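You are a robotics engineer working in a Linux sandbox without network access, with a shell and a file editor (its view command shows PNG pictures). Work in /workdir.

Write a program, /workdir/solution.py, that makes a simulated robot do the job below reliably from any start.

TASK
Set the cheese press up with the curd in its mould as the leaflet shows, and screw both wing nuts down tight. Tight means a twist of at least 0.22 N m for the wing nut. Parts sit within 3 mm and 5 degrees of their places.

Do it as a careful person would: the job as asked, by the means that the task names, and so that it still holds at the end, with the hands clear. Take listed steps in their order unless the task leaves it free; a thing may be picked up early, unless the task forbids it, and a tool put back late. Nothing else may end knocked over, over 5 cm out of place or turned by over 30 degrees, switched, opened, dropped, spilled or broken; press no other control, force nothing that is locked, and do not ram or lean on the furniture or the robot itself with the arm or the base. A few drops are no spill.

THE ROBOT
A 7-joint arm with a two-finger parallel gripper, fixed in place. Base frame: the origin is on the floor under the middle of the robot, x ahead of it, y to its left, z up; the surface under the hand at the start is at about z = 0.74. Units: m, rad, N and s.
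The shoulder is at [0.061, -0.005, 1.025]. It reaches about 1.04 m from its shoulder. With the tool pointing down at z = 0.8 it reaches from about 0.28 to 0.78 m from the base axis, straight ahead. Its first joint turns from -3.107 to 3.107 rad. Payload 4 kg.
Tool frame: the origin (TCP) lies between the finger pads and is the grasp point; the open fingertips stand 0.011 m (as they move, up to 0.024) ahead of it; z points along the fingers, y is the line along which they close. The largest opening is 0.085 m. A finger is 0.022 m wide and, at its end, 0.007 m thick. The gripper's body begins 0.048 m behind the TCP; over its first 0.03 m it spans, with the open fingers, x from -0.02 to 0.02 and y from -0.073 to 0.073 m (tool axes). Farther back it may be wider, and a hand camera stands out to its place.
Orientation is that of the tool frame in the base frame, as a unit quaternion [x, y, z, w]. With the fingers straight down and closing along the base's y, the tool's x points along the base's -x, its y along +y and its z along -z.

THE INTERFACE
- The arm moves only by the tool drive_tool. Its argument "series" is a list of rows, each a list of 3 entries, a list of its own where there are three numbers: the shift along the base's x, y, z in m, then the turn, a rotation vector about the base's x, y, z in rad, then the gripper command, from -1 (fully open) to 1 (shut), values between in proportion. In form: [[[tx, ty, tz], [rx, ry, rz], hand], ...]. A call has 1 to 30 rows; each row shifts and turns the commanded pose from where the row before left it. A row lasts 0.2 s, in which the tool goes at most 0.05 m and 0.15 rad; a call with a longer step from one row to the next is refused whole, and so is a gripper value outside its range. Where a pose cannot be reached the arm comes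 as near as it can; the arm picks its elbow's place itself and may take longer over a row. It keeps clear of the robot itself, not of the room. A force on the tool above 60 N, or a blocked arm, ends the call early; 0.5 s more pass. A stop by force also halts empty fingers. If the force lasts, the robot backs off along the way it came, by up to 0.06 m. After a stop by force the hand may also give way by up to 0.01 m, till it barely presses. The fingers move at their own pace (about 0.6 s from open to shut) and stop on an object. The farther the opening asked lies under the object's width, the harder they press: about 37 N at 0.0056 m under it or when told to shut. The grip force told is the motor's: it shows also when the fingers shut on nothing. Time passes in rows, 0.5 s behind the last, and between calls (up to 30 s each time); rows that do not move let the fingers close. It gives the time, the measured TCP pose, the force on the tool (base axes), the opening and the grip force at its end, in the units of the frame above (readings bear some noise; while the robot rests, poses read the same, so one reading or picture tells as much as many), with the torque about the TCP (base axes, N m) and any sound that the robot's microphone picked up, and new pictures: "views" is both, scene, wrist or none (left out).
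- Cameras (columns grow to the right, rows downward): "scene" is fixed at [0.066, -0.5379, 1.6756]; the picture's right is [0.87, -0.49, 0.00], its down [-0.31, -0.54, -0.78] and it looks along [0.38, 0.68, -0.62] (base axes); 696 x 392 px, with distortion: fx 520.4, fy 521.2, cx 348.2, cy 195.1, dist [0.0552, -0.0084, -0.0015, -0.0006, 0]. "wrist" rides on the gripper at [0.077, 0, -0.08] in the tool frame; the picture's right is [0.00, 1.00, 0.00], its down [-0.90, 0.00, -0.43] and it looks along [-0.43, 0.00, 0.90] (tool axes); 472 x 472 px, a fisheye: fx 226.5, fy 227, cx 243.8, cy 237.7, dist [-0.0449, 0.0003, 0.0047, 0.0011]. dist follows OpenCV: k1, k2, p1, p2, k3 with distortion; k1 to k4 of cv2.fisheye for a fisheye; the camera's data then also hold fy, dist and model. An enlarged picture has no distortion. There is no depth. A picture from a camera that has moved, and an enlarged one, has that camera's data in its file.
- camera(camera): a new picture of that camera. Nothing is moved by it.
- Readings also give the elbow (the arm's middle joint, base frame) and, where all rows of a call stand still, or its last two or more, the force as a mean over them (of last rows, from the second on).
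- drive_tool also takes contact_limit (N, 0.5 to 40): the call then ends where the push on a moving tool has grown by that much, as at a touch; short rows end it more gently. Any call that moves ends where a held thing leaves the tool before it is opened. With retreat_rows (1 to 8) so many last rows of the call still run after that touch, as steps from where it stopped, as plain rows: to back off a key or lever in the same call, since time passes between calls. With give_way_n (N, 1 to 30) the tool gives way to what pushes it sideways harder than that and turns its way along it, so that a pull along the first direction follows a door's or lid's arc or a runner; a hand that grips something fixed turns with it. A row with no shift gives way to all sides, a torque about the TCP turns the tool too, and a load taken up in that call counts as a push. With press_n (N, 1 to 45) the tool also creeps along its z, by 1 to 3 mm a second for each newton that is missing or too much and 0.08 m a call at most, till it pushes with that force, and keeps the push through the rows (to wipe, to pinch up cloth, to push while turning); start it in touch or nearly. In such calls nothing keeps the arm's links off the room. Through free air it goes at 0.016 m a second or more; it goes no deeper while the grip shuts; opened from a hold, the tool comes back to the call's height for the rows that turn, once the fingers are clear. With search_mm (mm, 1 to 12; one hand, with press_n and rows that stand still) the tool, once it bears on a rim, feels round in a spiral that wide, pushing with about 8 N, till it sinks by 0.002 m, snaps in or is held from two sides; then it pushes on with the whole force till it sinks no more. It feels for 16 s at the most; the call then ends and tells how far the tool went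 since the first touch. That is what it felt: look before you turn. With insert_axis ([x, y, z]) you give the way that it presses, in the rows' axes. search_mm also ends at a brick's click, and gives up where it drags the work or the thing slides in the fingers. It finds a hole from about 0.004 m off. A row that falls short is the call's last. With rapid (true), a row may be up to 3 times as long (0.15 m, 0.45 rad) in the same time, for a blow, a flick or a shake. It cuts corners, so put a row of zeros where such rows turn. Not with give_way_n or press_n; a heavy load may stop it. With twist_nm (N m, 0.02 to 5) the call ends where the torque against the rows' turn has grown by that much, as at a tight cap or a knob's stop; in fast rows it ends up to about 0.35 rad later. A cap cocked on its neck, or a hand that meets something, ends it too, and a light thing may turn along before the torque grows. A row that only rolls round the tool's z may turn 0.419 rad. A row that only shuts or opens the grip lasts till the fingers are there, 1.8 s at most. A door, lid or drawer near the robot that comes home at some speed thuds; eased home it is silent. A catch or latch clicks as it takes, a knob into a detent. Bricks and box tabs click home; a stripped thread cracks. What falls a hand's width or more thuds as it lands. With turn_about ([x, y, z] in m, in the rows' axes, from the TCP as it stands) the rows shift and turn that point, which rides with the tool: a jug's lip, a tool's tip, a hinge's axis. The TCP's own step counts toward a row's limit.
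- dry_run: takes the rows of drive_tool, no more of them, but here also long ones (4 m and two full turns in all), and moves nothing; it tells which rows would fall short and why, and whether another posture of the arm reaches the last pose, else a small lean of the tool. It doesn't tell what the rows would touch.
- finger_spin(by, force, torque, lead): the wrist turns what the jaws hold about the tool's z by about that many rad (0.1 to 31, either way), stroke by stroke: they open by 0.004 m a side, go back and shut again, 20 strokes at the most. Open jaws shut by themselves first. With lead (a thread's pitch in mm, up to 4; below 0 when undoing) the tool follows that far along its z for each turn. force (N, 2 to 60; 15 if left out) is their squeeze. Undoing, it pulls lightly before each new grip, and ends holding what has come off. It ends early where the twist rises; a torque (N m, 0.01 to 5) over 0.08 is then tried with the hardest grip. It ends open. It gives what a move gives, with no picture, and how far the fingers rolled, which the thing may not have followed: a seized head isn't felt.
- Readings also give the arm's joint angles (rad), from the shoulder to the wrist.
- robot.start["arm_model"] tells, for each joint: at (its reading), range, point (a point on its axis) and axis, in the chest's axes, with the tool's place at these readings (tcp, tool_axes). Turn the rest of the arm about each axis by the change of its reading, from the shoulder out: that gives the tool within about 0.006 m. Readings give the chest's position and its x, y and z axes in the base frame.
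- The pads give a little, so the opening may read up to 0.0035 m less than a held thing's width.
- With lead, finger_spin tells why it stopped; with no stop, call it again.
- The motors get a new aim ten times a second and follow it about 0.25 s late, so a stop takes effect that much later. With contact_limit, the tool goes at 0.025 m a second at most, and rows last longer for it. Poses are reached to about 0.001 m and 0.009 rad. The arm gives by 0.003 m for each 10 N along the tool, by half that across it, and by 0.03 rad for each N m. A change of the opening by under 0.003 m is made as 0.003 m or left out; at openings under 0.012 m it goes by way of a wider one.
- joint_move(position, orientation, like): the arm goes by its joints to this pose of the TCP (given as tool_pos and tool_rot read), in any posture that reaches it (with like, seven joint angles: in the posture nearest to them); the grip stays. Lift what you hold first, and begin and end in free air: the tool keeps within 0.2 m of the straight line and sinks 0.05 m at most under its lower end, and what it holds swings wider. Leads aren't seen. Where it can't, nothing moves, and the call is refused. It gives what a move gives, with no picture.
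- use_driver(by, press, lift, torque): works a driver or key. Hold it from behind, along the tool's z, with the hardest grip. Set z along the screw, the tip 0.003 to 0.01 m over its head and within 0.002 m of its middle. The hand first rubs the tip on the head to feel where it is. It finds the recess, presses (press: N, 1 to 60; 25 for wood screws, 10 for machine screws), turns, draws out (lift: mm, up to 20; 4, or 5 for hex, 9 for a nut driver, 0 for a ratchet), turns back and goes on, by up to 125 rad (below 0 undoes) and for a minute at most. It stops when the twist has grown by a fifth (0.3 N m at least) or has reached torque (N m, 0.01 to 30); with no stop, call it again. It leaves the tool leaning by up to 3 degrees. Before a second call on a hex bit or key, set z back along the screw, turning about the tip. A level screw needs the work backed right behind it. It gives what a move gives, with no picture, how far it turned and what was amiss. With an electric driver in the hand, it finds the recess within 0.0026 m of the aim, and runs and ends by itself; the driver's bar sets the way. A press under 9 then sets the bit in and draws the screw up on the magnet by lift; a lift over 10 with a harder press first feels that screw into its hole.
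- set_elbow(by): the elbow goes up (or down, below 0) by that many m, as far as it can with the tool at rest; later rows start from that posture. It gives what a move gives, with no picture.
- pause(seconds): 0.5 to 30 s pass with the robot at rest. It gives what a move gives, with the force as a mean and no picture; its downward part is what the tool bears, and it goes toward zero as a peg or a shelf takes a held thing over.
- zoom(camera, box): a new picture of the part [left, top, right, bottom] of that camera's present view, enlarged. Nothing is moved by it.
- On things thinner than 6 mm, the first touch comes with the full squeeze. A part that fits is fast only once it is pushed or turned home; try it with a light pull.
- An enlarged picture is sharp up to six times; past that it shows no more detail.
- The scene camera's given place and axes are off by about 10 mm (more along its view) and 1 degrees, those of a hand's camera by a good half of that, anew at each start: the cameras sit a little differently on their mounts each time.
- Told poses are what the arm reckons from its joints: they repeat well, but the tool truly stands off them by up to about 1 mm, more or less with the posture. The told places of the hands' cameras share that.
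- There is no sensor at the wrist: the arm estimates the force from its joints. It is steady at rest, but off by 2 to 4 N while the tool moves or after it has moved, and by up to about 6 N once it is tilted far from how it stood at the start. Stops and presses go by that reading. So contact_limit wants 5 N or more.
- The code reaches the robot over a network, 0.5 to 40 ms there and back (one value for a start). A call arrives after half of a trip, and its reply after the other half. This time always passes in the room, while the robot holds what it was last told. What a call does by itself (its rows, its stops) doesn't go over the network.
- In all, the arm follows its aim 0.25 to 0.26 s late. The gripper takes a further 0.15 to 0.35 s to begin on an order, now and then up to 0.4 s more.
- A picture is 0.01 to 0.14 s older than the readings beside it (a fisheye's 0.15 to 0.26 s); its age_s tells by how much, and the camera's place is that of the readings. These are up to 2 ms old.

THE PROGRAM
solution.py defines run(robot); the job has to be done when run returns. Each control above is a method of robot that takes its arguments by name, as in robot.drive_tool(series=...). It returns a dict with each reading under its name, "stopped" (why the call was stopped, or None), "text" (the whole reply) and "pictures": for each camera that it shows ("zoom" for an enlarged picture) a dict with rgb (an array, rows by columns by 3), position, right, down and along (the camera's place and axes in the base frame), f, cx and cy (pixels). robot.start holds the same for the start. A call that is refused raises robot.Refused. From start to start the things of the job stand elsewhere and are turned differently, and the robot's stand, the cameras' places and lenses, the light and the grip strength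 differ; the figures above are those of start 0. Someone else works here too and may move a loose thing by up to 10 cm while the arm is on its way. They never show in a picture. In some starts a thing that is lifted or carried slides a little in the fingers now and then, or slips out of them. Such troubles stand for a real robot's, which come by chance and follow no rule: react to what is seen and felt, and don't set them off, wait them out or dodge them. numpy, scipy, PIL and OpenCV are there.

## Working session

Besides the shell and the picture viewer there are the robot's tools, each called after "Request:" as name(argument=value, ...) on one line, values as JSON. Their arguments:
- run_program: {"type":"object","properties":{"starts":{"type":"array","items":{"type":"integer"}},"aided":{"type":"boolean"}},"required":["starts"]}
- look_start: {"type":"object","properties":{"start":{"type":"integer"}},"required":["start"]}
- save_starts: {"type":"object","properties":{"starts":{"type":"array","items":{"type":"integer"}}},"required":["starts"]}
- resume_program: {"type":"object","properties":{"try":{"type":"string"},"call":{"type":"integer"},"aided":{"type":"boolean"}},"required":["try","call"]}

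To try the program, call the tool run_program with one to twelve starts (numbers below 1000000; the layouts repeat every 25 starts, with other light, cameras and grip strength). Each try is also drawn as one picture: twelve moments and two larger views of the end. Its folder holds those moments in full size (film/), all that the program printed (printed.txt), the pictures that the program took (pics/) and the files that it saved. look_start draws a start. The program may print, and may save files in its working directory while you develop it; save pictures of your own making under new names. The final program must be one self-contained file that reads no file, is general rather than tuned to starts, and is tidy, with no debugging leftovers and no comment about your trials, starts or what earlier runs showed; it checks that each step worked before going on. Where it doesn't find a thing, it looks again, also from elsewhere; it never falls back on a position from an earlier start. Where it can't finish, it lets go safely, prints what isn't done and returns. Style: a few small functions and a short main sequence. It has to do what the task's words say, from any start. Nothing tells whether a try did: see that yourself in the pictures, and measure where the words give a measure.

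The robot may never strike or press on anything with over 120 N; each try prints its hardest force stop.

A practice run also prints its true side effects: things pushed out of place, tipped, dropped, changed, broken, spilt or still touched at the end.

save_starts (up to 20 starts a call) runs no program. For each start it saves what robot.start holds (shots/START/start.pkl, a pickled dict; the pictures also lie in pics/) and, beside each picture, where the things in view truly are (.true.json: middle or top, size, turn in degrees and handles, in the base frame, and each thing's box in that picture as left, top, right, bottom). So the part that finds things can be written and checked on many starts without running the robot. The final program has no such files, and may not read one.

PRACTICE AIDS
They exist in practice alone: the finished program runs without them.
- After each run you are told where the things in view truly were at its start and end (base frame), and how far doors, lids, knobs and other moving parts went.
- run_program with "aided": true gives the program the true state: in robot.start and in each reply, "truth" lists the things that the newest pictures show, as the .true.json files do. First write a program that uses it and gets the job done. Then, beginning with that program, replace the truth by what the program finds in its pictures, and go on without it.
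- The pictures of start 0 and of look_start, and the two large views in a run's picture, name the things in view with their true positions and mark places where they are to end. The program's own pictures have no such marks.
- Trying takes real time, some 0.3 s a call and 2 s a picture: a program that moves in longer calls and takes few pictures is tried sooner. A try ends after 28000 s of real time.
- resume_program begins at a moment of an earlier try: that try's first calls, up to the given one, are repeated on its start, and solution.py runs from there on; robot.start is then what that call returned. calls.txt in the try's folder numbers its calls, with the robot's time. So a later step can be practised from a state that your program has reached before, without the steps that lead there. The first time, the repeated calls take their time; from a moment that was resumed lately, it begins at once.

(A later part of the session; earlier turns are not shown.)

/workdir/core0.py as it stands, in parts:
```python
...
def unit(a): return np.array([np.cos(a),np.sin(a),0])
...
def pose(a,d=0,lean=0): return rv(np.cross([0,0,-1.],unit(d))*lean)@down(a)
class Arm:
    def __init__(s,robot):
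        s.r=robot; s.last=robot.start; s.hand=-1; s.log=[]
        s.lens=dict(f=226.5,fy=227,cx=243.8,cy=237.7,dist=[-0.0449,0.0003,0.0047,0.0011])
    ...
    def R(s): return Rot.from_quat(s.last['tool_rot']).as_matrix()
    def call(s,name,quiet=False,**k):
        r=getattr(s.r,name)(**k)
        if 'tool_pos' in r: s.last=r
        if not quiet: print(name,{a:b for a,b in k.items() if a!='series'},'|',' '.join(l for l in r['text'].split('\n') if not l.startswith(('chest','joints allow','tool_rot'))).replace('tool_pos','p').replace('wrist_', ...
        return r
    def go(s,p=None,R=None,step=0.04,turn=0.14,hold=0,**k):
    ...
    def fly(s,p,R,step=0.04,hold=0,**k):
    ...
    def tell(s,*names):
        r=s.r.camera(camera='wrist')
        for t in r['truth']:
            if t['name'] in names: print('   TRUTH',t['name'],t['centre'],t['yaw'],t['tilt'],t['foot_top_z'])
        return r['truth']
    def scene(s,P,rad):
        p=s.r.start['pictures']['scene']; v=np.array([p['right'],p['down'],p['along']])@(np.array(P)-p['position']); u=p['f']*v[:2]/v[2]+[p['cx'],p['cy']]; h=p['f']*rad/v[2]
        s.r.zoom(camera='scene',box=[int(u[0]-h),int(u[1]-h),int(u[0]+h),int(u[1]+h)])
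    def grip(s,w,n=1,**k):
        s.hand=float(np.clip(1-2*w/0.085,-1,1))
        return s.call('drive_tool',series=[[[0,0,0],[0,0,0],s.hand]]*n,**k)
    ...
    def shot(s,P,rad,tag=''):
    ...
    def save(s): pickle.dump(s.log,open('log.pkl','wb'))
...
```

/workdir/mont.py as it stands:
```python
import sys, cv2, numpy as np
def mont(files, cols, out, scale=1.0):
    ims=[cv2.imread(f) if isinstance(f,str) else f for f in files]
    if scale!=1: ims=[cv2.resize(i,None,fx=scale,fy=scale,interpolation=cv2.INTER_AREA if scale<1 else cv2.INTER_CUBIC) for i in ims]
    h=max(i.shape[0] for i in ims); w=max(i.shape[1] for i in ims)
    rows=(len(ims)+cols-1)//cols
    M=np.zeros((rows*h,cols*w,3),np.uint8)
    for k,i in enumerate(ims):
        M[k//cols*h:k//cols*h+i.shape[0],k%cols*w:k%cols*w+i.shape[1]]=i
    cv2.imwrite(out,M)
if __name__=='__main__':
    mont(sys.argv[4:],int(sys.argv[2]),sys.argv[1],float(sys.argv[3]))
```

```bash
cd /workdir; head -15 runs/004_start3/printed.txt | cut -c1-260; P=runs/004_start3/pics; python3 mont.py /tmp/a.png 3 0.85 $(ls $P/*zoom.png)
```

```text
drive_tool {} | time: 3.9 p: [0.4195, 0.3591, 0.9994] force: [-1.1, -0.2, 1.6] torque: [0.05, -0.03, -0.02] width: 0.0853 g: 0.1 q: [1.096, 0.539, 0.527, 1.34, -0.264, 1.337, 0.216] elbow: [0.1649, 0.1911, 1.3838]
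drive_tool {} | time: 5.6 p: [0.4191, 0.3595, 0.9996] force: [-1.2, -0.2, 1.6] mean force: [-1.06, -0.12, 1.45] torque: [-0.03, -0.06, -0.01] width: 0.0 g: 21.0 q: [1.098, 0.534, 0.527, 1.347, -0.262, 1.328, 0.215] elbow: [0.1641, 0.1898, 1.3849]
drive_tool {} | time: 7.3 p: [0.421, 0.3601, 0.7695] force: [-1.6, -0.2, 0.6] torque: [0.07, -0.16, 0.15] width: 0.0 g: 20.8 q: [1.035, 0.831, 0.41, 1.632, -0.431, 0.768, 0.353] elbow: [0.2252, 0.2659, 1.3059]
drive_tool {'contact_limit': 6} | time: 9.6 p: [0.4192, 0.3601, 0.764] force: [-0.4, -1.1, 1.2] torque: [0.16, 0.03, 0.12] width: 0.0 g: 21.0 q: [1.033, 0.838, 0.403, 1.641, -0.435, 0.752, 0.354] elbow: [0.2259, 0.2669, 1.3039] stopped in row 9: the force on t
pause {'seconds': 1} | time: 11.1 p: [0.4193, 0.36, 0.764] force: [-0.4, -1.1, 1.0] mean force: [-0.43, -1.07, 0.99] torque: [0.16, 0.02, 0.12] width: 0.0 g: 21.0 q: [1.033, 0.838, 0.403, 1.641, -0.435, 0.75, 0.354] elbow: [0.2259, 0.2669, 1.3039]
drive_tool {} | time: 11.8 p: [0.4196, 0.3599, 0.8002] force: [-0.1, 0.7, 0.4] torque: [-0.03, 0.21, -0.06] width: 0.0 g: 20.4 q: [1.047, 0.775, 0.426, 1.623, -0.398, 0.827, 0.326] elbow: [0.2131, 0.2538, 1.323]
drive_tool {} | time: 13.3 p: [0.4206, 0.3601, 0.7997] force: [0.0, 1.1, -0.4] mean force: [-0.2, 0.89, 0.16] torque: [-0.02, 0.03, 0.08] width: 0.0848 g: 0.0 q: [1.037, 0.777, 0.421, 1.62, -0.401, 0.831, 0.335] elbow: [0.2159, 0.2529, 1.3231]
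drive_tool {} | time: 14.0 p: [0.4197, 0.3598, 0.7598] force: [-0.8, -0.2, 0.8] torque: [-0.02, 0.05, -0.04] width: 0.0848 g: 0.0 q: [1.016, 0.843, 0.382, 1.639, -0.428, 0.744, 0.354] elbow: [0.2309, 0.265, 1.303]
drive_tool {'contact_limit': 6} | time: 17.3 p: [0.4198, 0.3601, 0.751] force: [-0.7, 0.3, 2.1] torque: [-0.03, -0.11, 0.05] width: 0.0853 g: 0.1 q: [1.011, 0.859, 0.374, 1.642, -0.433, 0.723, 0.356] elbow: [0.2351, 0.2679, 1.298] stopped in row 14: the force 
pause {'seconds': 1} | time: 18.8 p: [0.4198, 0.3601, 0.751] force: [-0.7, 0.1, 1.8] mean force: [-0.68, 0.19, 1.86] torque: [0.0, -0.11, 0.03] width: 0.0848 g: 0.4 q: [1.011, 0.859, 0.374, 1.642, -0.433, 0.723, 0.358] elbow: [0.2351, 0.2679, 1.298]
drive_tool {} | time: 20.8 p: [0.4196, 0.3595, 1.0008] force: [-1.6, 0.7, 0.8] torque: [-0.12, -0.07, 0.05] width: 0.0848 g: 0.1 q: [1.072, 0.529, 0.489, 1.342, -0.25, 1.328, 0.204] elbow: [0.1682, 0.186, 1.3871]
drive_tool {} | time: 22.3 p: [0.592, 0.4367, 0.9497] force: [-0.2, -2.3, 0.7] torque: [0.14, -0.04, 0.25] width: 0.0848 g: 0.1 q: [0.925, 0.679, 0.424, 1.365, -0.443, 0.681, 0.318] elbow: [0.225, 0.209, 1.351]
drive_tool {} | time: 24.8 p: [0.5902, 0.4374, 0.8126] force: [-3.6, 0.5, 2.9] torque: [-0.47, -0.01, -0.15] width: 0.0848 g: 0.1 q: [0.499, 1.009, -0.276, 1.958, -0.098, -0.918, 0.283] elbow: [0.3741, 0.1648, 1.2511]
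shot 0 dish side [184, 125, 303, 244] (472, 472, 3) 787.5
drive_tool {} | time: 26.9 p: [0.5927, 0.4348, 0.9499] force: [0.4, -0.1, 1.7] torque: [-0.16, 0.17, 0.11] width: 0.0848 g: 0.0 q: [0.784, 0.654, 0.183, 1.377, -0.213, 0.623, 0.164] elbow: [0.246, 0.1769, 1.3581]
```

View /tmp/a.png

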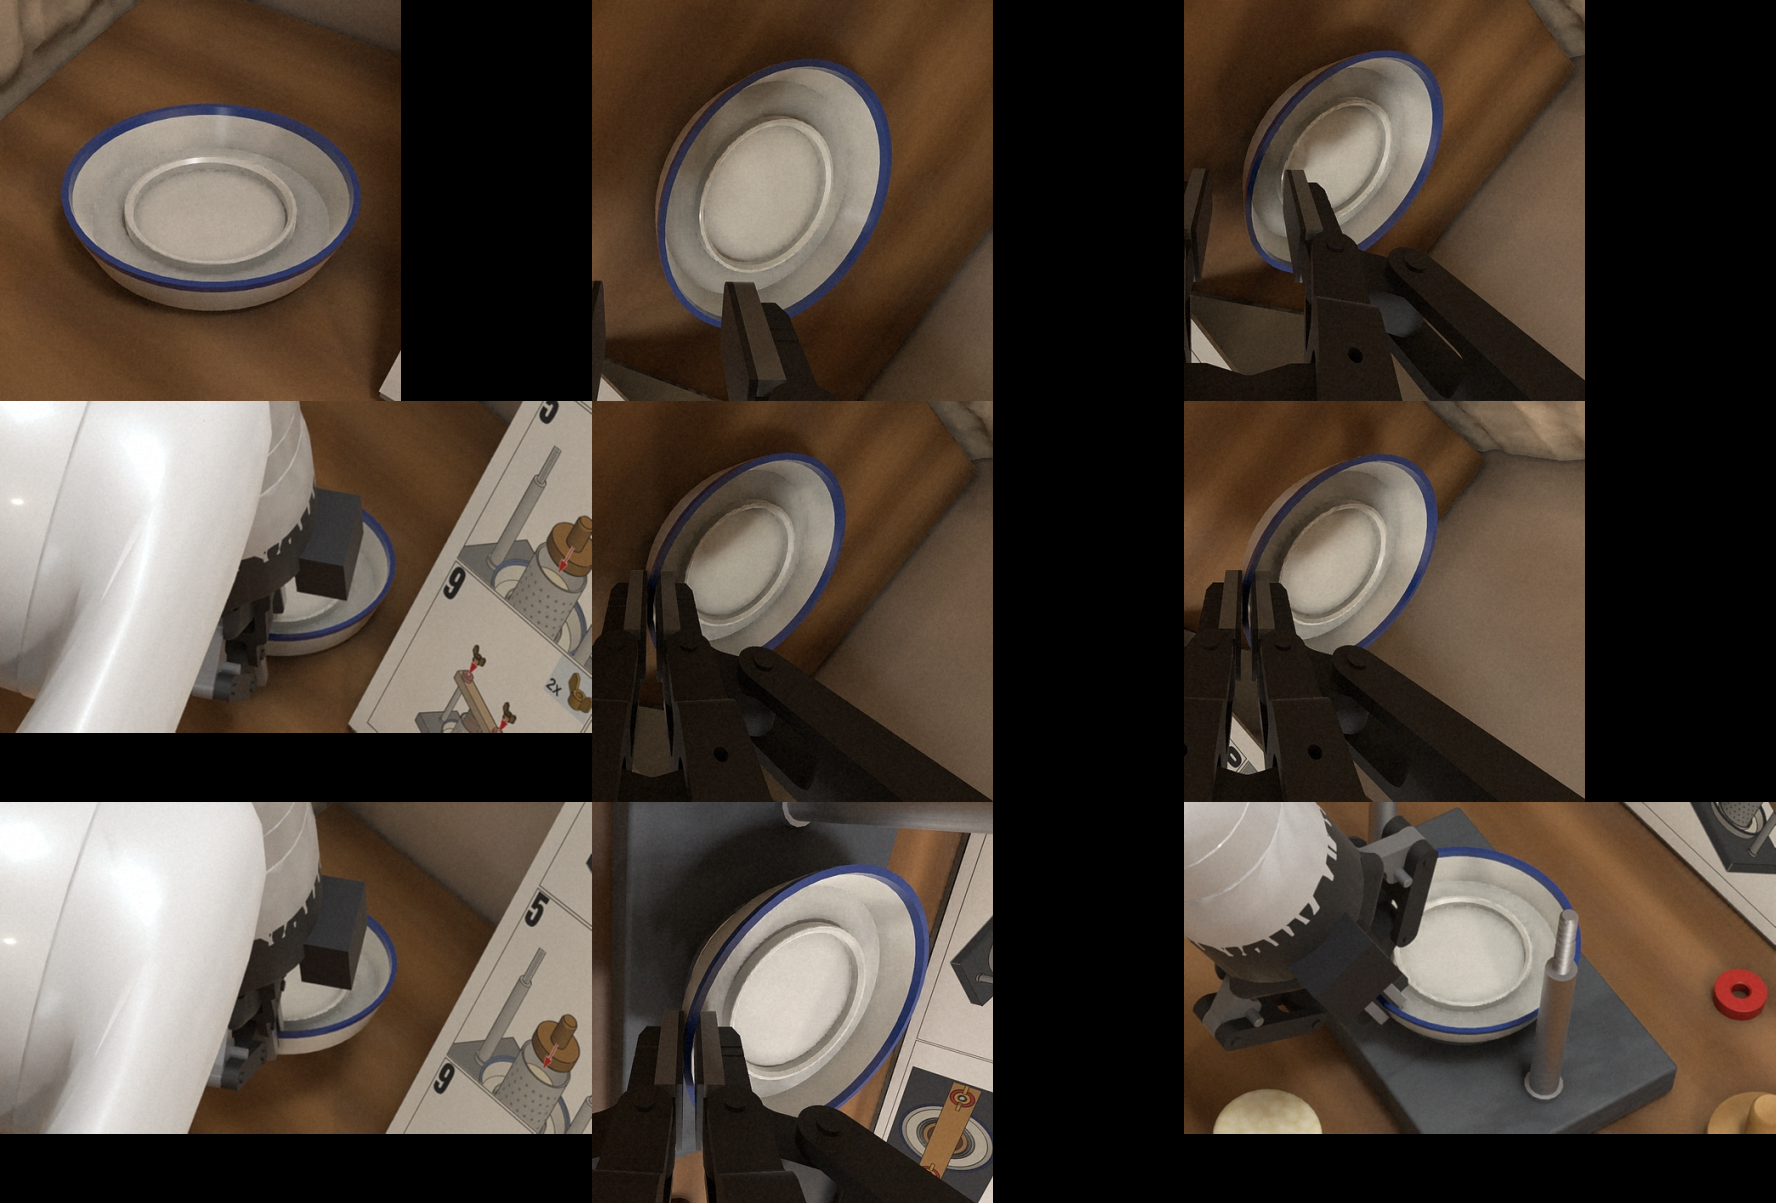

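```bash
cd /workdir; cat >> core0.py <<'E'
def tip(w): return 0.024-0.05688+np.sqrt(0.0572**2-(w/2-0.006)**2)
E
sed -i 's/s.r=robot; s.last=robot.start; s.hand=-1;/s.r=robot; s.last=robot.start; s.hand=-1; s.sc=None;/' core0.py
python3 - <<'E'
s=open('core0.py').read()
s=s.replace("p=s.r.start['pictures']['scene']; v=","s.sc=s.sc or s.r.camera(camera='scene')['pictures']['scene']; p=s.sc; v=")
s=s.replace("if not l.startswith(('chest','joints allow','tool_rot'))","if not l.startswith(('chest','joints allow','tool_rot','elbow','joint angles','time','mean'))")
s=s.replace("s.r=robot; s.last=robot.start;","s.r=robot; s.last=robot.start if 'tool_pos' in robot.start else robot.pause(seconds=.5);")
open('core0.py','w').write(s)
E
cat > exp.py <<'E'
def run(robot):
    A=Arm(robot); A.hand=1
    b=np.array([.538,.272,0])
    A.go(A.p-[0,0,.025],step=.002,contact_limit=6); A.tell('whey dish','press base')
    A.grip(.02); A.tell('whey dish'); A.go(A.p-A.R[:,2]*.03,step=.01); A.go(A.p+[0,0,.17])
    def pick(c,z,w,ask,a,name):
        A.grip(min(.085,w+.025)); g=np.array([c[0],c[1],z+tip(w)])
        A.fly([c[0],c[1],.98],pose(a)); A.go(g+[0,0,.05]); A.go(g,step=.01)
        for k in ask: A.grip(k,3)
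        A.tell(name); A.go(g+[0,0,.05],step=.02); A.shot(A.p-[0,0,.03],.05,name); A.go([c[0],c[1],.98]); A.tell(name)
    def place(z,w,a,name,drop=0.012):
        A.fly([b[0],b[1],.98],pose(a)); A.go([b[0],b[1],z+tip(w)+drop]); A.tell(name); A.shot(A.p-[0,0,.04],.05,name)
        A.go([b[0],b[1],z+tip(w)-.005],step=.002,contact_limit=6); A.tell(name); A.grip(w+.008); A.go([b[0],b[1],.98]); A.tell(name,'whey dish','press base'); A.shot(b+[0,0,.82],.06,name)
    pick([.527,.546],.785,.057,[.053],0.3,'cheese mould')
    place(.785+.026,.057,0,'cheese mould')
    pick([.408,.247],.764,.049,[.052,.048],0,'curd')
    A.save()
E
cat core0.py exp.py > solution.py
```

```text
(no output)
```

Request:
resume_program(try="004_start3", call=35, aided=true)

```text
start 3: the program ran to its end; ended at 81 s after 37 calls; force stops 0; side effects: none; picture: runs/005_start3/film.png
truly, at the start (base frame, m): press base middle [0.538, 0.272, 0.816], turned -95.0 degrees; whey dish middle [0.723, 0.544, 0.751], turned 171.0 degrees; cheese mould middle [0.527, 0.546, 0.77], turned 35.0 degrees; curd middle [0.408, 0.247, 0.759], turned -4.0 degrees; follower disc middle [0.602, 0.125, 0.758], turned -12.0 degrees; pusher block middle [0.498, 0.098, 0.758], turned -154.0 degrees; press bar middle [0.347, 0.247, 0.749], turned 92.0 degrees; thick washer middle [0.654, 0.195, 0.744], turned -173.0 degrees; thick washer middle [0.446, 0.023, 0.744], turned 180.0 degrees; wing nut middle [0.414, 0.16, 0.748], turned -100.0 degrees; wing nut middle [0.542, 0.03, 0.748], turned -133.0 degrees; curd board middle [0.383, 0.45, 0.744], turned 90.0 degrees
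truly, at the end (base frame, m): press base middle [0.538, 0.272, 0.816], turned -95.0 degrees; whey dish middle [0.538, 0.273, 0.773], turned 132.0 degrees; cheese mould middle [0.538, 0.272, 0.799], turned 12.0 degrees; curd middle [0.408, 0.247, 0.759], turned -4.0 degrees; follower disc middle [0.602, 0.125, 0.758], turned -12.0 degrees; pusher block middle [0.498, 0.098, 0.758], turned -154.0 degrees; press bar middle [0.347, 0.247, 0.749], turned 92.0 degrees; thick washer middle [0.654, 0.195, 0.744], turned -173.0 degrees; thick washer middle [0.446, 0.023, 0.744], turned 180.0 degrees; wing nut middle [0.414, 0.16, 0.748], turned -100.0 degrees; wing nut middle [0.542, 0.03, 0.748], turned -133.0 degrees; curd board middle [0.383, 0.45, 0.744], turned 90.0 degrees; cheese press leaflet middle [0.786, 0.239, 0.873], turned -90.0 degrees
 approached as far as the arm can: row 3 (row 3: joint 4 at its end (1 is at the shoulder); short by 0.032 m and 0.0 rad)
   TRUTH cheese mould [0.527, 0.546, 0.882] 35.0 0 [0.851, 0.912]
drive_tool {} | p: [0.5379, 0.2717, 0.9806] force: [-0.3, -0.5, 1.2] torque: [0.01, 0.09, 0.05] width: 0.0584 g: 18.0
drive_tool {} | p: [0.5381, 0.2724, 0.843] force: [-2.4, -0.2, 1.2] torque: [0.15, -0.15, 0.06] width: 0.0584 g: 17.7
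   TRUTH cheese mould [0.538, 0.273, 0.807] 12.0 3 [0.776, 0.839]
shot 1 cheese mould [164, 186, 322, 344] (472, 472, 3) 586.0
drive_tool {'contact_limit': 6} | p: [0.5382, 0.2722, 0.8378] force: [-1.7, -0.3, 0.0] torque: [0.06, -0.17, -0.05] width: 0.0584 g: 18.1 stopped in row 6: the force on the tool changed by as much as was asked; the commanded pose now lies on the row's line, as far along as the tool got
   TRUTH cheese mould [0.537, 0.273, 0.803] 11.0 4 [0.77, 0.836]
drive_tool {} | p: [0.5384, 0.2722, 0.8381] force: [-1.8, -0.2, 0.9] torque: [0.05, -0.18, -0.04] width: 0.0657 g: 0.0
drive_tool {} | p: [0.5378, 0.2727, 0.979] force: [-1.3, -0.6, 0.2] torque: [0.21, -0.06, -0.02] width: 0.0657 g: 0.1
   TRUTH press base [0.538, 0.272, 0.816] -95.0 0 [0.74, 0.892]
   TRUTH whey dish [0.538, 0.273, 0.773] 132.0 0 [0.762, 0.784]
   TRUTH cheese mould [0.538, 0.272, 0.799] 12.0 0 [0.769, 0.829]
shot 2 cheese mould [190, 152, 298, 260] (472, 472, 3) 914.3
drive_tool {} | p: [0.5375, 0.2728, 0.98] force: [-1.8, -0.8, 0.3] torque: [0.25, -0.15, -0.03] width: 0.0743 g: 0.0
drive_tool {} | p: [0.4071, 0.2471, 0.9802] force: [-0.6, 1.0, 0.7] torque: [-0.1, -0.05, 0.16] width: 0.0743 g: 0.1
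drive_tool {} | p: [0.409, 0.2461, 0.8349] force: [-1.9, 1.1, 1.5] torque: [-0.17, -0.27, 0.01] width: 0.0743 g: 0.0
drive_tool {} | p: [0.4076, 0.2477, 0.7859] force: [-2.3, -0.8, 1.0] torque: [0.15, -0.26, 0.14] width: 0.0743 g: 0.0
drive_tool {} | p: [0.4076, 0.2478, 0.786] force: [-2.4, -0.8, 0.9] torque: [0.15, -0.26, 0.14] width: 0.0524 g: 0.1
drive_tool {} | p: [0.4076, 0.2477, 0.786] force: [-2.3, -1.0, 1.0] torque: [0.15, -0.25, 0.14] width: 0.0484 g: 0.3
   TRUTH curd [0.408, 0.248, 0.759] -4.0 0 [0.74, 0.778]
drive_tool {} | p: [0.408, 0.2467, 0.8352] force: [-1.1, 0.2, 0.4] torque: [0.08, -0.15, -0.07] width: 0.0484 g: 0.0
shot 3 curd [160, 190, 327, 358] (472, 472, 3) 534.4
drive_tool {} | p: [0.4084, 0.2475, 0.9803] force: [-2.0, -0.4, 0.0] torque: [0.11, -0.15, 0.14] width: 0.0484 g: 0.0
   TRUTH curd [0.408, 0.247, 0.759] -4.0 0 [0.74, 0.778]
```

```bash
cd /workdir; head -20 runs/005_start3/printed.txt | cut -c1-260; cat runs/005_start3/calls.txt | tail -5;  P=runs/005_start3/pics; python3 mont.py /tmp/a.png 4 0.85 $(ls $P/*zoom.png | tail -4)
```

```text
drive_tool {'contact_limit': 6} | p: [0.4801, 0.2724, 0.7929] force: [-1.2, 0.7, 3.1] torque: [-0.23, 0.24, 0.04] width: 0.0041 g: 22.9 stopped in row 10: the force on the tool changed by as much as was asked; the commanded pose now lies on the row's line, as 
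   TRUTH press base [0.538, 0.272, 0.816] -95.0 0 [0.74, 0.892]
   TRUTH whey dish [0.538, 0.272, 0.773] 133.0 1 [0.761, 0.786]
drive_tool {} | p: [0.4808, 0.272, 0.7932] force: [-1.8, 0.9, 2.5] torque: [-0.17, 0.09, 0.11] width: 0.02 g: 0.0
   TRUTH whey dish [0.538, 0.271, 0.773] 133.0 0 [0.762, 0.784]
drive_tool {} | p: [0.467, 0.2715, 0.82] force: [0.9, -1.4, 0.9] torque: [0.07, 0.27, 0.14] width: 0.02 g: 0.0
drive_tool {} | p: [0.467, 0.2718, 0.9902] force: [-1.5, -0.7, 0.7] torque: [0.05, 0.0, 0.08] width: 0.02 g: 0.1
drive_tool {} | p: [0.4672, 0.2716, 0.9901] force: [-1.6, -0.8, 0.6] torque: [0.06, -0.01, 0.08] width: 0.0825 g: 0.1
drive_tool {} | p: [0.5217, 0.5197, 0.9797] force: [0.4, 0.8, -0.2] torque: [-0.08, 0.18, 0.08] width: 0.0825 g: 0.1 out of reach, approached as far as the arm can: row 12 (row 12: joint 4 at its end (1 is at the shoulder); short by 0.005 m and 0.017 rad)
drive_tool {} | p: [0.5262, 0.547, 0.855] force: [-1.7, 0.0, 1.2] torque: [-0.03, -0.15, 0.0] width: 0.0825 g: 0.1
drive_tool {} | p: [0.5261, 0.5458, 0.8047] force: [-1.1, -1.1, 1.5] torque: [0.18, -0.09, 0.07] width: 0.0825 g: 0.1
drive_tool {} | p: [0.5269, 0.5452, 0.8053] force: [-2.2, -0.8, 0.9] torque: [0.16, -0.28, 0.06] width: 0.058 g: 18.4
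   TRUTH cheese mould [0.528, 0.546, 0.77] 35.0 0 [0.74, 0.8]
drive_tool {} | p: [0.5268, 0.5454, 0.8538] force: [-0.2, -1.4, 0.1] torque: [0.28, 0.07, 0.07] width: 0.058 g: 18.0
shot 0 cheese mould [159, 192, 326, 359] (472, 472, 3) 533.4
drive_tool {} | p: [0.526, 0.5453, 0.9168] force: [-0.9, 0.2, 0.4] torque: [-0.07, 0.01, 0.16] width: 0.058 g: 17.8 out of reach, approached as far as the arm can: row 3 (row 3: joint 4 at its end (1 is at the shoulder); short by 0.032 m and 0.0 rad)
   TRUTH cheese mould [0.527, 0.546, 0.882] 35.0 0 [0.851, 0.912]
drive_tool {} | p: [0.5379, 0.2717, 0.9806] force: [-0.3, -0.5, 1.2] torque: [0.01, 0.09, 0.05] width: 0.0584 g: 18.0
drive_tool {} | p: [0.5381, 0.2724, 0.843] force: [-2.4, -0.2, 1.2] torque: [0.15, -0.15, 0.06] width: 0.0584 g: 17.7
   TRUTH cheese mould [0.538, 0.273, 0.807] 12.0 3 [0.776, 0.839]
68 78.7 s camera
69 79.8 s drive_tool
70 79.8 s zoom
71 81.2 s drive_tool
72 81.2 s camera
```

View /tmp/a.png

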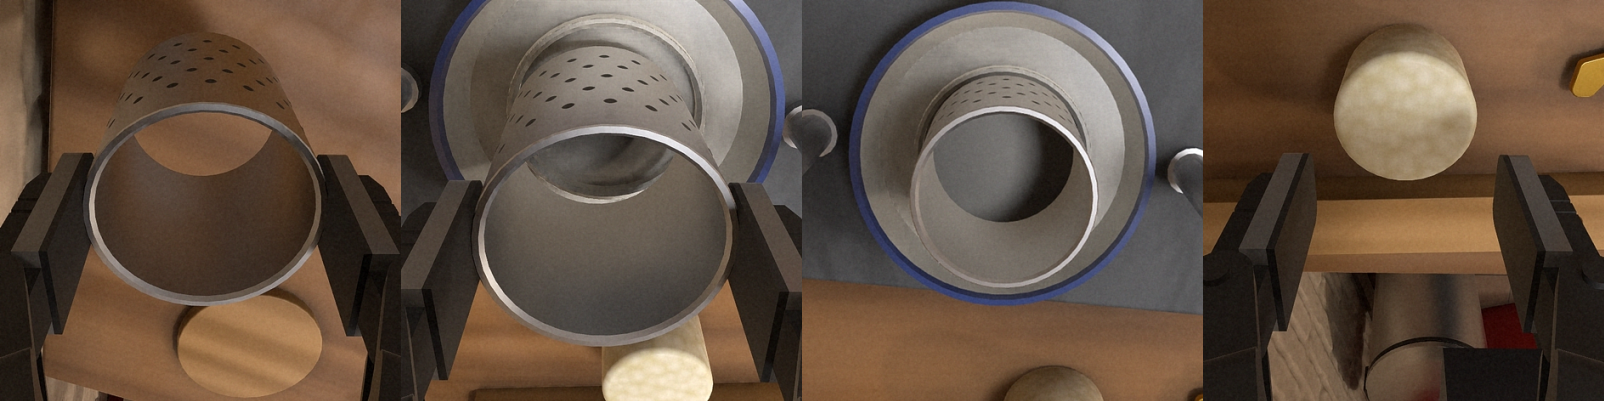

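```bash
cd /workdir; cat > exp.py <<'E'
def run(robot):
    A=Arm(robot)
    g=np.array([.408,.247,.764+tip(.049)])
    A.grip(.06); A.go(g+[0,0,.03],quiet=True)
    for k in (.047,.0465,.046,.045,.044):
        A.go(g,step=.01,quiet=True); A.grip(k,4); A.go(g+[0,0,.02],step=.005); T=A.tell('curd')
        if [t for t in T if t['name']=='curd'][0]['centre'][2]>.775: break
        A.grip(.06,quiet=True)
    A.call('pause',seconds=5); A.tell('curd'); A.shot(A.p-[0,0,.02],.04)
    A.go([.408,.247,.98]); A.go([.538,.272,.98]); A.tell('curd')
    A.go([.538,.272,.829+.002+tip(.049)],step=.02); A.tell('curd'); A.grip(.06); A.go([.538,.272,.95]); A.tell('curd','cheese mould'); A.shot([.538,.272,.82],.05)
E
cat core0.py exp.py > solution.py
```

```text
(no output)
```

Request:
resume_program(try="005_start3", call=72, aided=true)

```text
start 3: the program ran to its end; ended at 106 s after 23 calls; force stops 0; side effects: none; picture: runs/006_start3/film.png
truly, at the start (base frame, m): press base middle [0.538, 0.272, 0.816], turned -95.0 degrees; whey dish middle [0.723, 0.544, 0.751], turned 171.0 degrees; cheese mould middle [0.527, 0.546, 0.77], turned 35.0 degrees; curd middle [0.408, 0.247, 0.759], turned -4.0 degrees; follower disc middle [0.602, 0.125, 0.758], turned -12.0 degrees; pusher block middle [0.498, 0.098, 0.758], turned -154.0 degrees; press bar middle [0.347, 0.247, 0.749], turned 92.0 degrees; thick washer middle [0.654, 0.195, 0.744], turned -173.0 degrees; thick washer middle [0.446, 0.023, 0.744], turned 180.0 degrees; wing nut middle [0.414, 0.16, 0.748], turned -100.0 degrees; wing nut middle [0.542, 0.03, 0.748], turned -133.0 degrees; curd board middle [0.383, 0.45, 0.744], turned 90.0 degrees
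truly, at the end (base frame, m): press base middle [0.538, 0.272, 0.816], turned -95.0 degrees; whey dish middle [0.538, 0.273, 0.773], turned 132.0 degrees; cheese mould middle [0.538, 0.272, 0.799], turned 12.0 degrees; curd middle [0.538, 0.272, 0.788], turned -7.0 degrees; follower disc middle [0.602, 0.125, 0.758], turned -12.0 degrees; pusher block middle [0.498, 0.098, 0.758], turned -154.0 degrees; press bar middle [0.347, 0.247, 0.749], turned 92.0 degrees; thick washer middle [0.654, 0.195, 0.744], turned -173.0 degrees; thick washer middle [0.446, 0.023, 0.744], turned 180.0 degrees; wing nut middle [0.414, 0.16, 0.748], turned -100.0 degrees; wing nut middle [0.542, 0.03, 0.748], turned -133.0 degrees; cheese press leaflet middle [0.786, 0.239, 0.873], turned -90.0 degrees; curd board middle [0.383, 0.45, 0.744], turned 90.0 degrees
drive_tool {} | p: [0.4084, 0.2476, 0.9802] force: [-1.9, -0.4, 0.1] torque: [0.11, -0.14, 0.14] width: 0.0603 g: 0.1
drive_tool {} | p: [0.4079, 0.247, 0.7853] force: [0.1, -0.1, 1.7] torque: [0.04, 0.1, 0.18] width: 0.0476 g: 0.9
drive_tool {} | p: [0.4084, 0.2473, 0.8051] force: [-1.0, -0.4, 0.9] torque: [0.1, 0.09, 0.02] width: 0.0476 g: 0.2
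   TRUTH curd [0.408, 0.247, 0.775] -5.0 0 [0.756, 0.794]
drive_tool {} | p: [0.4078, 0.2471, 0.7858] force: [-0.1, 0.5, 1.2] torque: [-0.06, 0.15, -0.03] width: 0.0468 g: 0.1
drive_tool {} | p: [0.4075, 0.2469, 0.8059] force: [-0.5, -0.6, -1.2] torque: [0.11, -0.06, 0.0] width: 0.0468 g: 0.2
   TRUTH curd [0.408, 0.247, 0.779] -6.0 0 [0.76, 0.798]
pause {'seconds': 5} | p: [0.4075, 0.247, 0.8055] force: [-0.6, -0.7, -1.2] torque: [0.11, -0.07, 0.0] width: 0.0468 g: 0.7
   TRUTH curd [0.408, 0.247, 0.779] -6.0 0 [0.76, 0.798]
shot 0  [172, 213, 315, 355] (472, 472, 3) 639.7
drive_tool {} | p: [0.4078, 0.2472, 0.9805] force: [-0.3, -0.6, 0.1] torque: [0.07, 0.05, -0.1] width: 0.0468 g: 0.7
drive_tool {} | p: [0.5392, 0.2717, 0.9787] force: [-2.1, 0.9, 0.6] torque: [-0.12, -0.35, 0.09] width: 0.0468 g: 0.7
   TRUTH curd [0.54, 0.272, 0.952] -6.0 0 [0.933, 0.971]
drive_tool {} | p: [0.5375, 0.2719, 0.8521] force: [-0.9, -0.3, -0.1] torque: [0.13, -0.07, 0.06] width: 0.0468 g: 0.5
   TRUTH curd [0.538, 0.272, 0.826] -6.0 0 [0.806, 0.845]
drive_tool {} | p: [0.5372, 0.2719, 0.8529] force: [-0.8, -0.4, 0.7] torque: [0.05, -0.02, 0.02] width: 0.0601 g: 0.1
drive_tool {} | p: [0.5384, 0.2714, 0.9502] force: [-2.1, -0.6, -0.7] torque: [0.1, -0.16, 0.04] width: 0.0601 g: 0.0
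   TRUTH cheese mould [0.538, 0.272, 0.799] 12.0 0 [0.769, 0.829]
   TRUTH curd [0.538, 0.272, 0.788] -7.0 0 [0.769, 0.807]
shot 1  [193, 166, 293, 267] (472, 472, 3) 1008.4
```

```bash
cd /workdir; cat > exp.py <<'E'
def run(robot):
    A=Arm(robot)
    g=np.array([.408,.247,.764+tip(.049)])
    A.grip(.06); A.go(g+[0,0,.03],quiet=True); A.go(g,step=.01,quiet=True)
    for k in (.046,.045,.044):
        A.grip(k,6); A.call('pause',seconds=2); A.shot(A.p-[0,0,.02],.04)
        A.grip(.06,quiet=True)
    A.go([.408,.247,.85]); A.shot([.408,.247,.77],.04)
E
cat core0.py exp.py > solution.py
```

```text
(no output)
```

Request:
resume_program(try="005_start3", call=72, aided=true)

```text
start 3: the program ran to its end; ended at 103 s after 17 calls; force stops 0; side effects: none; picture: runs/007_start3/film.png
truly, at the start (base frame, m): press base middle [0.538, 0.272, 0.816], turned -95.0 degrees; whey dish middle [0.723, 0.544, 0.751], turned 171.0 degrees; cheese mould middle [0.527, 0.546, 0.77], turned 35.0 degrees; curd middle [0.408, 0.247, 0.759], turned -4.0 degrees; follower disc middle [0.602, 0.125, 0.758], turned -12.0 degrees; pusher block middle [0.498, 0.098, 0.758], turned -154.0 degrees; press bar middle [0.347, 0.247, 0.749], turned 92.0 degrees; thick washer middle [0.654, 0.195, 0.744], turned -173.0 degrees; thick washer middle [0.446, 0.023, 0.744], turned 180.0 degrees; wing nut middle [0.414, 0.16, 0.748], turned -100.0 degrees; wing nut middle [0.542, 0.03, 0.748], turned -133.0 degrees; curd board middle [0.383, 0.45, 0.744], turned 90.0 degrees
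truly, at the end (base frame, m): press base middle [0.538, 0.272, 0.816], turned -95.0 degrees; whey dish middle [0.538, 0.273, 0.773], turned 132.0 degrees; cheese mould middle [0.538, 0.272, 0.799], turned 12.0 degrees; curd middle [0.409, 0.247, 0.759], turned -6.0 degrees; follower disc middle [0.602, 0.125, 0.758], turned -12.0 degrees; pusher block middle [0.498, 0.098, 0.758], turned -154.0 degrees; press bar middle [0.347, 0.247, 0.749], turned 92.0 degrees; thick washer middle [0.654, 0.195, 0.744], turned -173.0 degrees; thick washer middle [0.446, 0.023, 0.744], turned 180.0 degrees; wing nut middle [0.414, 0.16, 0.748], turned -100.0 degrees; wing nut middle [0.542, 0.03, 0.748], turned -133.0 degrees; curd board middle [0.383, 0.45, 0.744], turned 90.0 degrees; cheese press leaflet middle [0.786, 0.239, 0.873], turned -90.0 degrees; tea towel middle [0.519, -0.157, 0.76], its own corners [[0.36, -0.169, 0.741], [0.51, -0.219, 0.741], [0.615, -0.072, 0.741], [0.563, -0.111, 0.768]], 20% lying open
drive_tool {} | p: [0.4084, 0.2476, 0.9802] force: [-1.9, -0.4, 0.1] torque: [0.11, -0.14, 0.14] width: 0.0603 g: 0.0
drive_tool {} | p: [0.4076, 0.2471, 0.7855] force: [0.2, 0.2, 0.6] torque: [-0.03, 0.04, 0.1] width: 0.0468 g: 0.5 stopped in row 6: the held thing left the tool; the commanded pose is now the measured one
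pause {'seconds': 2} | p: [0.4077, 0.2471, 0.7854] force: [0.3, 0.2, 1.3] torque: [-0.02, 0.03, 0.1] width: 0.0463 g: 0.2
shot 0  [172, 213, 315, 355] (472, 472, 3) 639.7
drive_tool {} | p: [0.4077, 0.2473, 0.7851] force: [0.3, 0.5, 0.2] torque: [-0.14, 0.16, 0.05] width: 0.0456 g: 1.8 stopped in row 6: the held thing left the tool; the commanded pose is now the measured one
pause {'seconds': 2} | p: [0.4078, 0.2473, 0.7851] force: [0.5, 0.5, 0.6] torque: [-0.14, 0.15, 0.05] width: 0.0456 g: 1.2
shot 1  [172, 213, 315, 355] (472, 472, 3) 639.7
drive_tool {} | p: [0.4078, 0.2473, 0.7854] force: [0.6, 0.5, 0.7] torque: [-0.11, 0.15, 0.04] width: 0.0448 g: 2.4
pause {'seconds': 2} | p: [0.4078, 0.2473, 0.7854] force: [0.6, 0.5, 0.7] torque: [-0.13, 0.16, 0.04] width: 0.0448 g: 2.2
shot 2  [172, 213, 315, 355] (472, 472, 3) 639.7
drive_tool {} | p: [0.4074, 0.2468, 0.85] force: [-0.2, -0.3, 0.9] torque: [0.08, 0.19, -0.03] width: 0.0608 g: 0.0
shot 3  [193, 186, 294, 288] (472, 472, 3) 1011.0
```

```bash
cd /workdir; cat > exp.py <<'E'
def run(robot):
    A=Arm(robot)
    b=np.array([.538,.272,0])
    def pick(c,z,w,ask,a,name,op=.025):
        A.grip(min(.085,w+op),quiet=True); g=np.array([c[0],c[1],z+tip(w)])
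        A.fly([c[0],c[1],.96],pose(a),quiet=True); A.go(g+[0,0,.05],quiet=True); A.go(g,step=.01,quiet=True)
        A.grip(ask,1); A.go([c[0],c[1],.96],quiet=True); A.tell(name); A.shot(A.p-[0,0,.025],.11 if 'bar' in name else .04,name)
    def place(b,z,w,a,name,drop,op=.008):
        A.fly([b[0],b[1],.96],pose(a),quiet=True); A.go([b[0],b[1],z+tip(w)+drop],hold=2,quiet=True); A.tell(name); A.shot(A.p-[0,0,.025],.11 if 'bar' in name else .04,name)
        A.go([b[0],b[1],z+tip(w)-.005],step=.002,contact_limit=6); A.tell(name); A.grip(w+op,quiet=True); A.go([b[0],b[1],.96],quiet=True); A.tell(name,'press base','curd'); A.shot([b[0],b[1],z],.05,name)
    pick([.602,.125],.756,.018,.01,0,'follower disc')
    place(b,.807+.016,.018,0,'follower disc',.026)
    pick([.498,.098],.760,.04,.03,0,'pusher block')
    place(b,.819+.02,.04,0,'pusher block',.028)
    pick([.347,.247],.743,.03,.02,np.radians(92),'press bar',.016)
    place(b,.854+.003,.03,np.radians(85),'press bar',.042)
    e=unit(np.radians(85))*.0726
    pick([.654,.195],.7415,.025,.015,0,'thick washer')
    place(b+e,.872+.0015,.025,0,'thick washer',.024)
    pick([.446,.023],.7415,.025,.015,0,'thick washer')
    place(b-e,.872+.0015,.025,0,'thick washer',.024)
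    A.save()
E
cat core0.py exp.py > sol_next.py
```

```text
(no output)
```

```bash
cd /workdir; cp sol_next.py solution.py; tail -1 runs/006_start3/calls.txt
```

```text
95 105.8 s zoom
```

Request:
resume_program(try="006_start3", call=95, aided=true)

```text
start 3: the program ran to its end; ended at 202 s after 90 calls; force stops 0; side effects: none; picture: runs/008_start3/film.png
truly, at the start (base frame, m): press base middle [0.538, 0.272, 0.816], turned -95.0 degrees; whey dish middle [0.723, 0.544, 0.751], turned 171.0 degrees; cheese mould middle [0.527, 0.546, 0.77], turned 35.0 degrees; curd middle [0.408, 0.247, 0.759], turned -4.0 degrees; follower disc middle [0.602, 0.125, 0.758], turned -12.0 degrees; pusher block middle [0.498, 0.098, 0.758], turned -154.0 degrees; press bar middle [0.347, 0.247, 0.749], turned 92.0 degrees; thick washer middle [0.654, 0.195, 0.744], turned -173.0 degrees; thick washer middle [0.446, 0.023, 0.744], turned 180.0 degrees; wing nut middle [0.414, 0.16, 0.748], turned -100.0 degrees; wing nut middle [0.542, 0.03, 0.748], turned -133.0 degrees; curd board middle [0.383, 0.45, 0.744], turned 90.0 degrees
truly, at the end (base frame, m): press base middle [0.538, 0.272, 0.816], turned -95.0 degrees; whey dish middle [0.538, 0.273, 0.773], turned 132.0 degrees; cheese mould middle [0.538, 0.272, 0.799], turned 12.0 degrees; follower disc middle [0.538, 0.273, 0.825], turned -11.0 degrees; pusher block middle [0.538, 0.273, 0.837], turned -153.0 degrees; press bar middle [0.538, 0.273, 0.864], turned 85.0 degrees; thick washer middle [0.545, 0.344, 0.877], turned -173.0 degrees; thick washer middle [0.531, 0.2, 0.877], turned 180.0 degrees; wing nut middle [0.414, 0.16, 0.748], turned -100.0 degrees; wing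 nut middle [0.542, 0.03, 0.748], turned -133.0 degrees; cheese press leaflet middle [0.786, 0.239, 0.873], turned -90.0 degrees; curd board middle [0.383, 0.45, 0.744], turned 90.0 degrees; tea towel middle [0.519, -0.157, 0.76], its own corners [[0.36, -0.169, 0.741], [0.51, -0.219, 0.741], [0.615, -0.072, 0.741], [0.563, -0.111, 0.768]], 20% lying open
truly, parts that move: blue mailer left inner wall turns from 90 (shut) to 0 (open) degrees: -0 at the start, -0 to -0 on the way, -0 at the end; blue mailer left wall top turns from 90 (shut) to 0 (open) degrees: -0 at the start, -0 to -0 on the way, -0 at the end
.4
drive_tool {} | p: [0.654, 0.1952, 0.7657] force: [-2.2, -0.4, 2.1] torque: [0.16, -0.22, -0.01] width: 0.0256 g: 24.5
   TRUTH thick washer [0.655, 0.195, 0.938] -173.0 0 [0.934, 0.942]
   TRUTH thick washer [0.446, 0.023, 0.744] 180.0 0 [0.74, 0.748]
shot 9 thick washer [174, 210, 312, 348] (472, 472, 3) 674.9
   TRUTH thick washer [0.545, 0.344, 0.899] -173.0 0 [0.895, 0.903]
   TRUTH thick washer [0.446, 0.023, 0.744] 180.0 0 [0.74, 0.748]
shot 10 thick washer [174, 210, 312, 348] (472, 472, 3) 674.9
drive_tool {'contact_limit': 6} | p: [0.5445, 0.3439, 0.8986] force: [0.6, -1.5, 2.0] torque: [0.22, 0.24, 0.15] width: 0.0256 g: 24.1 stopped in row 15: the force on the tool changed by as much as was asked; the commanded pose now lies on the row's line, as far along as the tool got
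   TRUTH thick washer [0.545, 0.344, 0.877] -173.0 0 [0.873, 0.881]
   TRUTH thick washer [0.446, 0.023, 0.744] 180.0 0 [0.74, 0.748]
   TRUTH press base [0.538, 0.272, 0.816] -95.0 0 [0.74, 0.892]
   TRUTH curd [0.538, 0.272, 0.788] -7.0 0 [0.769, 0.807]
   TRUTH thick washer [0.545, 0.344, 0.877] -173.0 0 [0.873, 0.881]
   TRUTH thick washer [0.446, 0.023, 0.744] 180.0 0 [0.74, 0.748]
shot 11 thick washer [182, 172, 305, 295] (472, 472, 3) 817.1
drive_tool {} | p: [0.4463, 0.0231, 0.7655] force: [-1.9, -0.2, 0.7] torque: [-0.07, -0.2, 0.12] width: 0.0252 g: 25.3
   TRUTH thick washer [0.545, 0.344, 0.877] -173.0 0 [0.873, 0.881]
   TRUTH thick washer [0.446, 0.024, 0.939] 180.0 0 [0.935, 0.943]
shot 12 thick washer [174, 210, 312, 348] (472, 472, 3) 674.9
   TRUTH thick washer [0.545, 0.344, 0.877] -173.0 0 [0.873, 0.881]
   TRUTH thick washer [0.531, 0.201, 0.899] 180.0 0 [0.895, 0.903]
shot 13 thick washer [174, 210, 312, 348] (472, 472, 3) 674.9
drive_tool {'contact_limit': 6} | p: [0.5313, 0.1998, 0.8983] force: [-1.3, -0.7, 1.5] torque: [0.11, -0.25, 0.04] width: 0.0252 g: 25.5 stopped in row 15: the force on the tool changed by as much as was asked; the commanded pose now lies on the row's line, as far along as the tool got
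   TRUTH thick washer [0.545, 0.344, 0.877] -173.0 0 [0.873, 0.881]
   TRUTH thick washer [0.531, 0.2, 0.877] 180.0 0 [0.873, 0.881]
   TRUTH press base [0.538, 0.272, 0.816] -95.0 0 [0.74, 0.892]
   TRUTH curd [0.538, 0.272, 0.788] -7.0 0 [0.769, 0.807]
   TRUTH thick washer [0.545, 0.344, 0.877] -173.0 0 [0.873, 0.881]
   TRUTH thick washer [0.531, 0.2, 0.877] 180.0 0 [0.873, 0.881]
shot 14 thick washer [182, 173, 305, 296] (472, 472, 3) 817.1
```

```bash
cd /workdir; grep -v "press base\|curd \[" runs/008_start3/printed.txt | head -27 | cut -c1-150; tail -1 runs/008_start3/calls.txt;  P=runs/008_start3/pics; python3 mont.py /tmp/a.png 5 0.75 $(ls $P/*zoom.png | tail -15 | head -10)
```

```text
drive_tool {} | p: [0.6023, 0.1251, 0.7798] force: [-0.4, -1.2, 1.1] torque: [0.19, 0.1, 0.06] width: 0.0181 g: 17.8
   TRUTH follower disc [0.601, 0.125, 0.939] -12.0 0 [0.921, 0.957]
shot 0 follower disc [174, 210, 312, 348] (472, 472, 3) 674.9
   TRUTH follower disc [0.538, 0.272, 0.851] -12.0 0 [0.833, 0.869]
shot 1 follower disc [174, 210, 313, 348] (472, 472, 3) 669.7
drive_tool {'contact_limit': 6} | p: [0.5383, 0.2722, 0.8462] force: [-1.5, -0.7, 2.6] torque: [0.06, -0.04, 0.08] width: 0.0181 g: 18.0 stopped in ro
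   TRUTH follower disc [0.538, 0.272, 0.824] -12.0 0 [0.806, 0.842]
   TRUTH follower disc [0.538, 0.272, 0.825] -12.0 0 [0.807, 0.843]
shot 2 follower disc [194, 164, 292, 262] (472, 472, 3) 1026.9
drive_tool {} | p: [0.4985, 0.0988, 0.7831] force: [-0.6, 1.7, 1.2] torque: [-0.17, -0.07, 0.04] width: 0.0392 g: 22.5
   TRUTH pusher block [0.497, 0.097, 0.934] -153.0 0 [0.916, 0.952]
shot 3 pusher block [174, 210, 313, 348] (472, 472, 3) 669.7
   TRUTH pusher block [0.538, 0.273, 0.864] -153.0 0 [0.846, 0.882]
shot 4 pusher block [174, 209, 312, 348] (472, 472, 3) 674.9
drive_tool {'contact_limit': 6} | p: [0.5393, 0.2727, 0.8605] force: [-1.4, -0.9, 3.2] torque: [0.16, -0.16, 0.09] width: 0.0392 g: 21.8 stopped in ro
   TRUTH pusher block [0.539, 0.273, 0.836] -153.0 0 [0.817, 0.854]
   TRUTH pusher block [0.538, 0.273, 0.837] -153.0 0 [0.819, 0.855]
shot 5 pusher block [190, 166, 295, 271] (472, 472, 3) 957.9
drive_tool {} | p: [0.3475, 0.2466, 0.7669] force: [-1.8, -0.5, 1.8] torque: [0.21, -0.18, 0.11] width: 0.03 g: 22.9
   TRUTH press bar [0.346, 0.248, 0.942] 92.0 0 [0.933, 0.951]
shot 6 press bar [53, 89, 433, 469] (472, 472, 3) 110.0
   TRUTH press bar [0.537, 0.272, 0.903] 85.0 0 [0.894, 0.913]
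shot 7 press bar [53, 88, 434, 469] (472, 472, 3) 110.0
drive_tool {'contact_limit': 6} | p: [0.5382, 0.2722, 0.8819] force: [-1.8, 0.5, 2.7] torque: [-0.04, -0.28, 0.06] width: 0.03 g: 22.8 stopped in row 
   TRUTH press bar [0.538, 0.273, 0.864] 85.0 0 [0.855, 0.873]
   TRUTH press bar [0.538, 0.273, 0.864] 85.0 0 [0.855, 0.873]
shot 8 press bar [187, 169, 300, 283] (472, 472, 3) 889.4
185 201.6 s zoom
```

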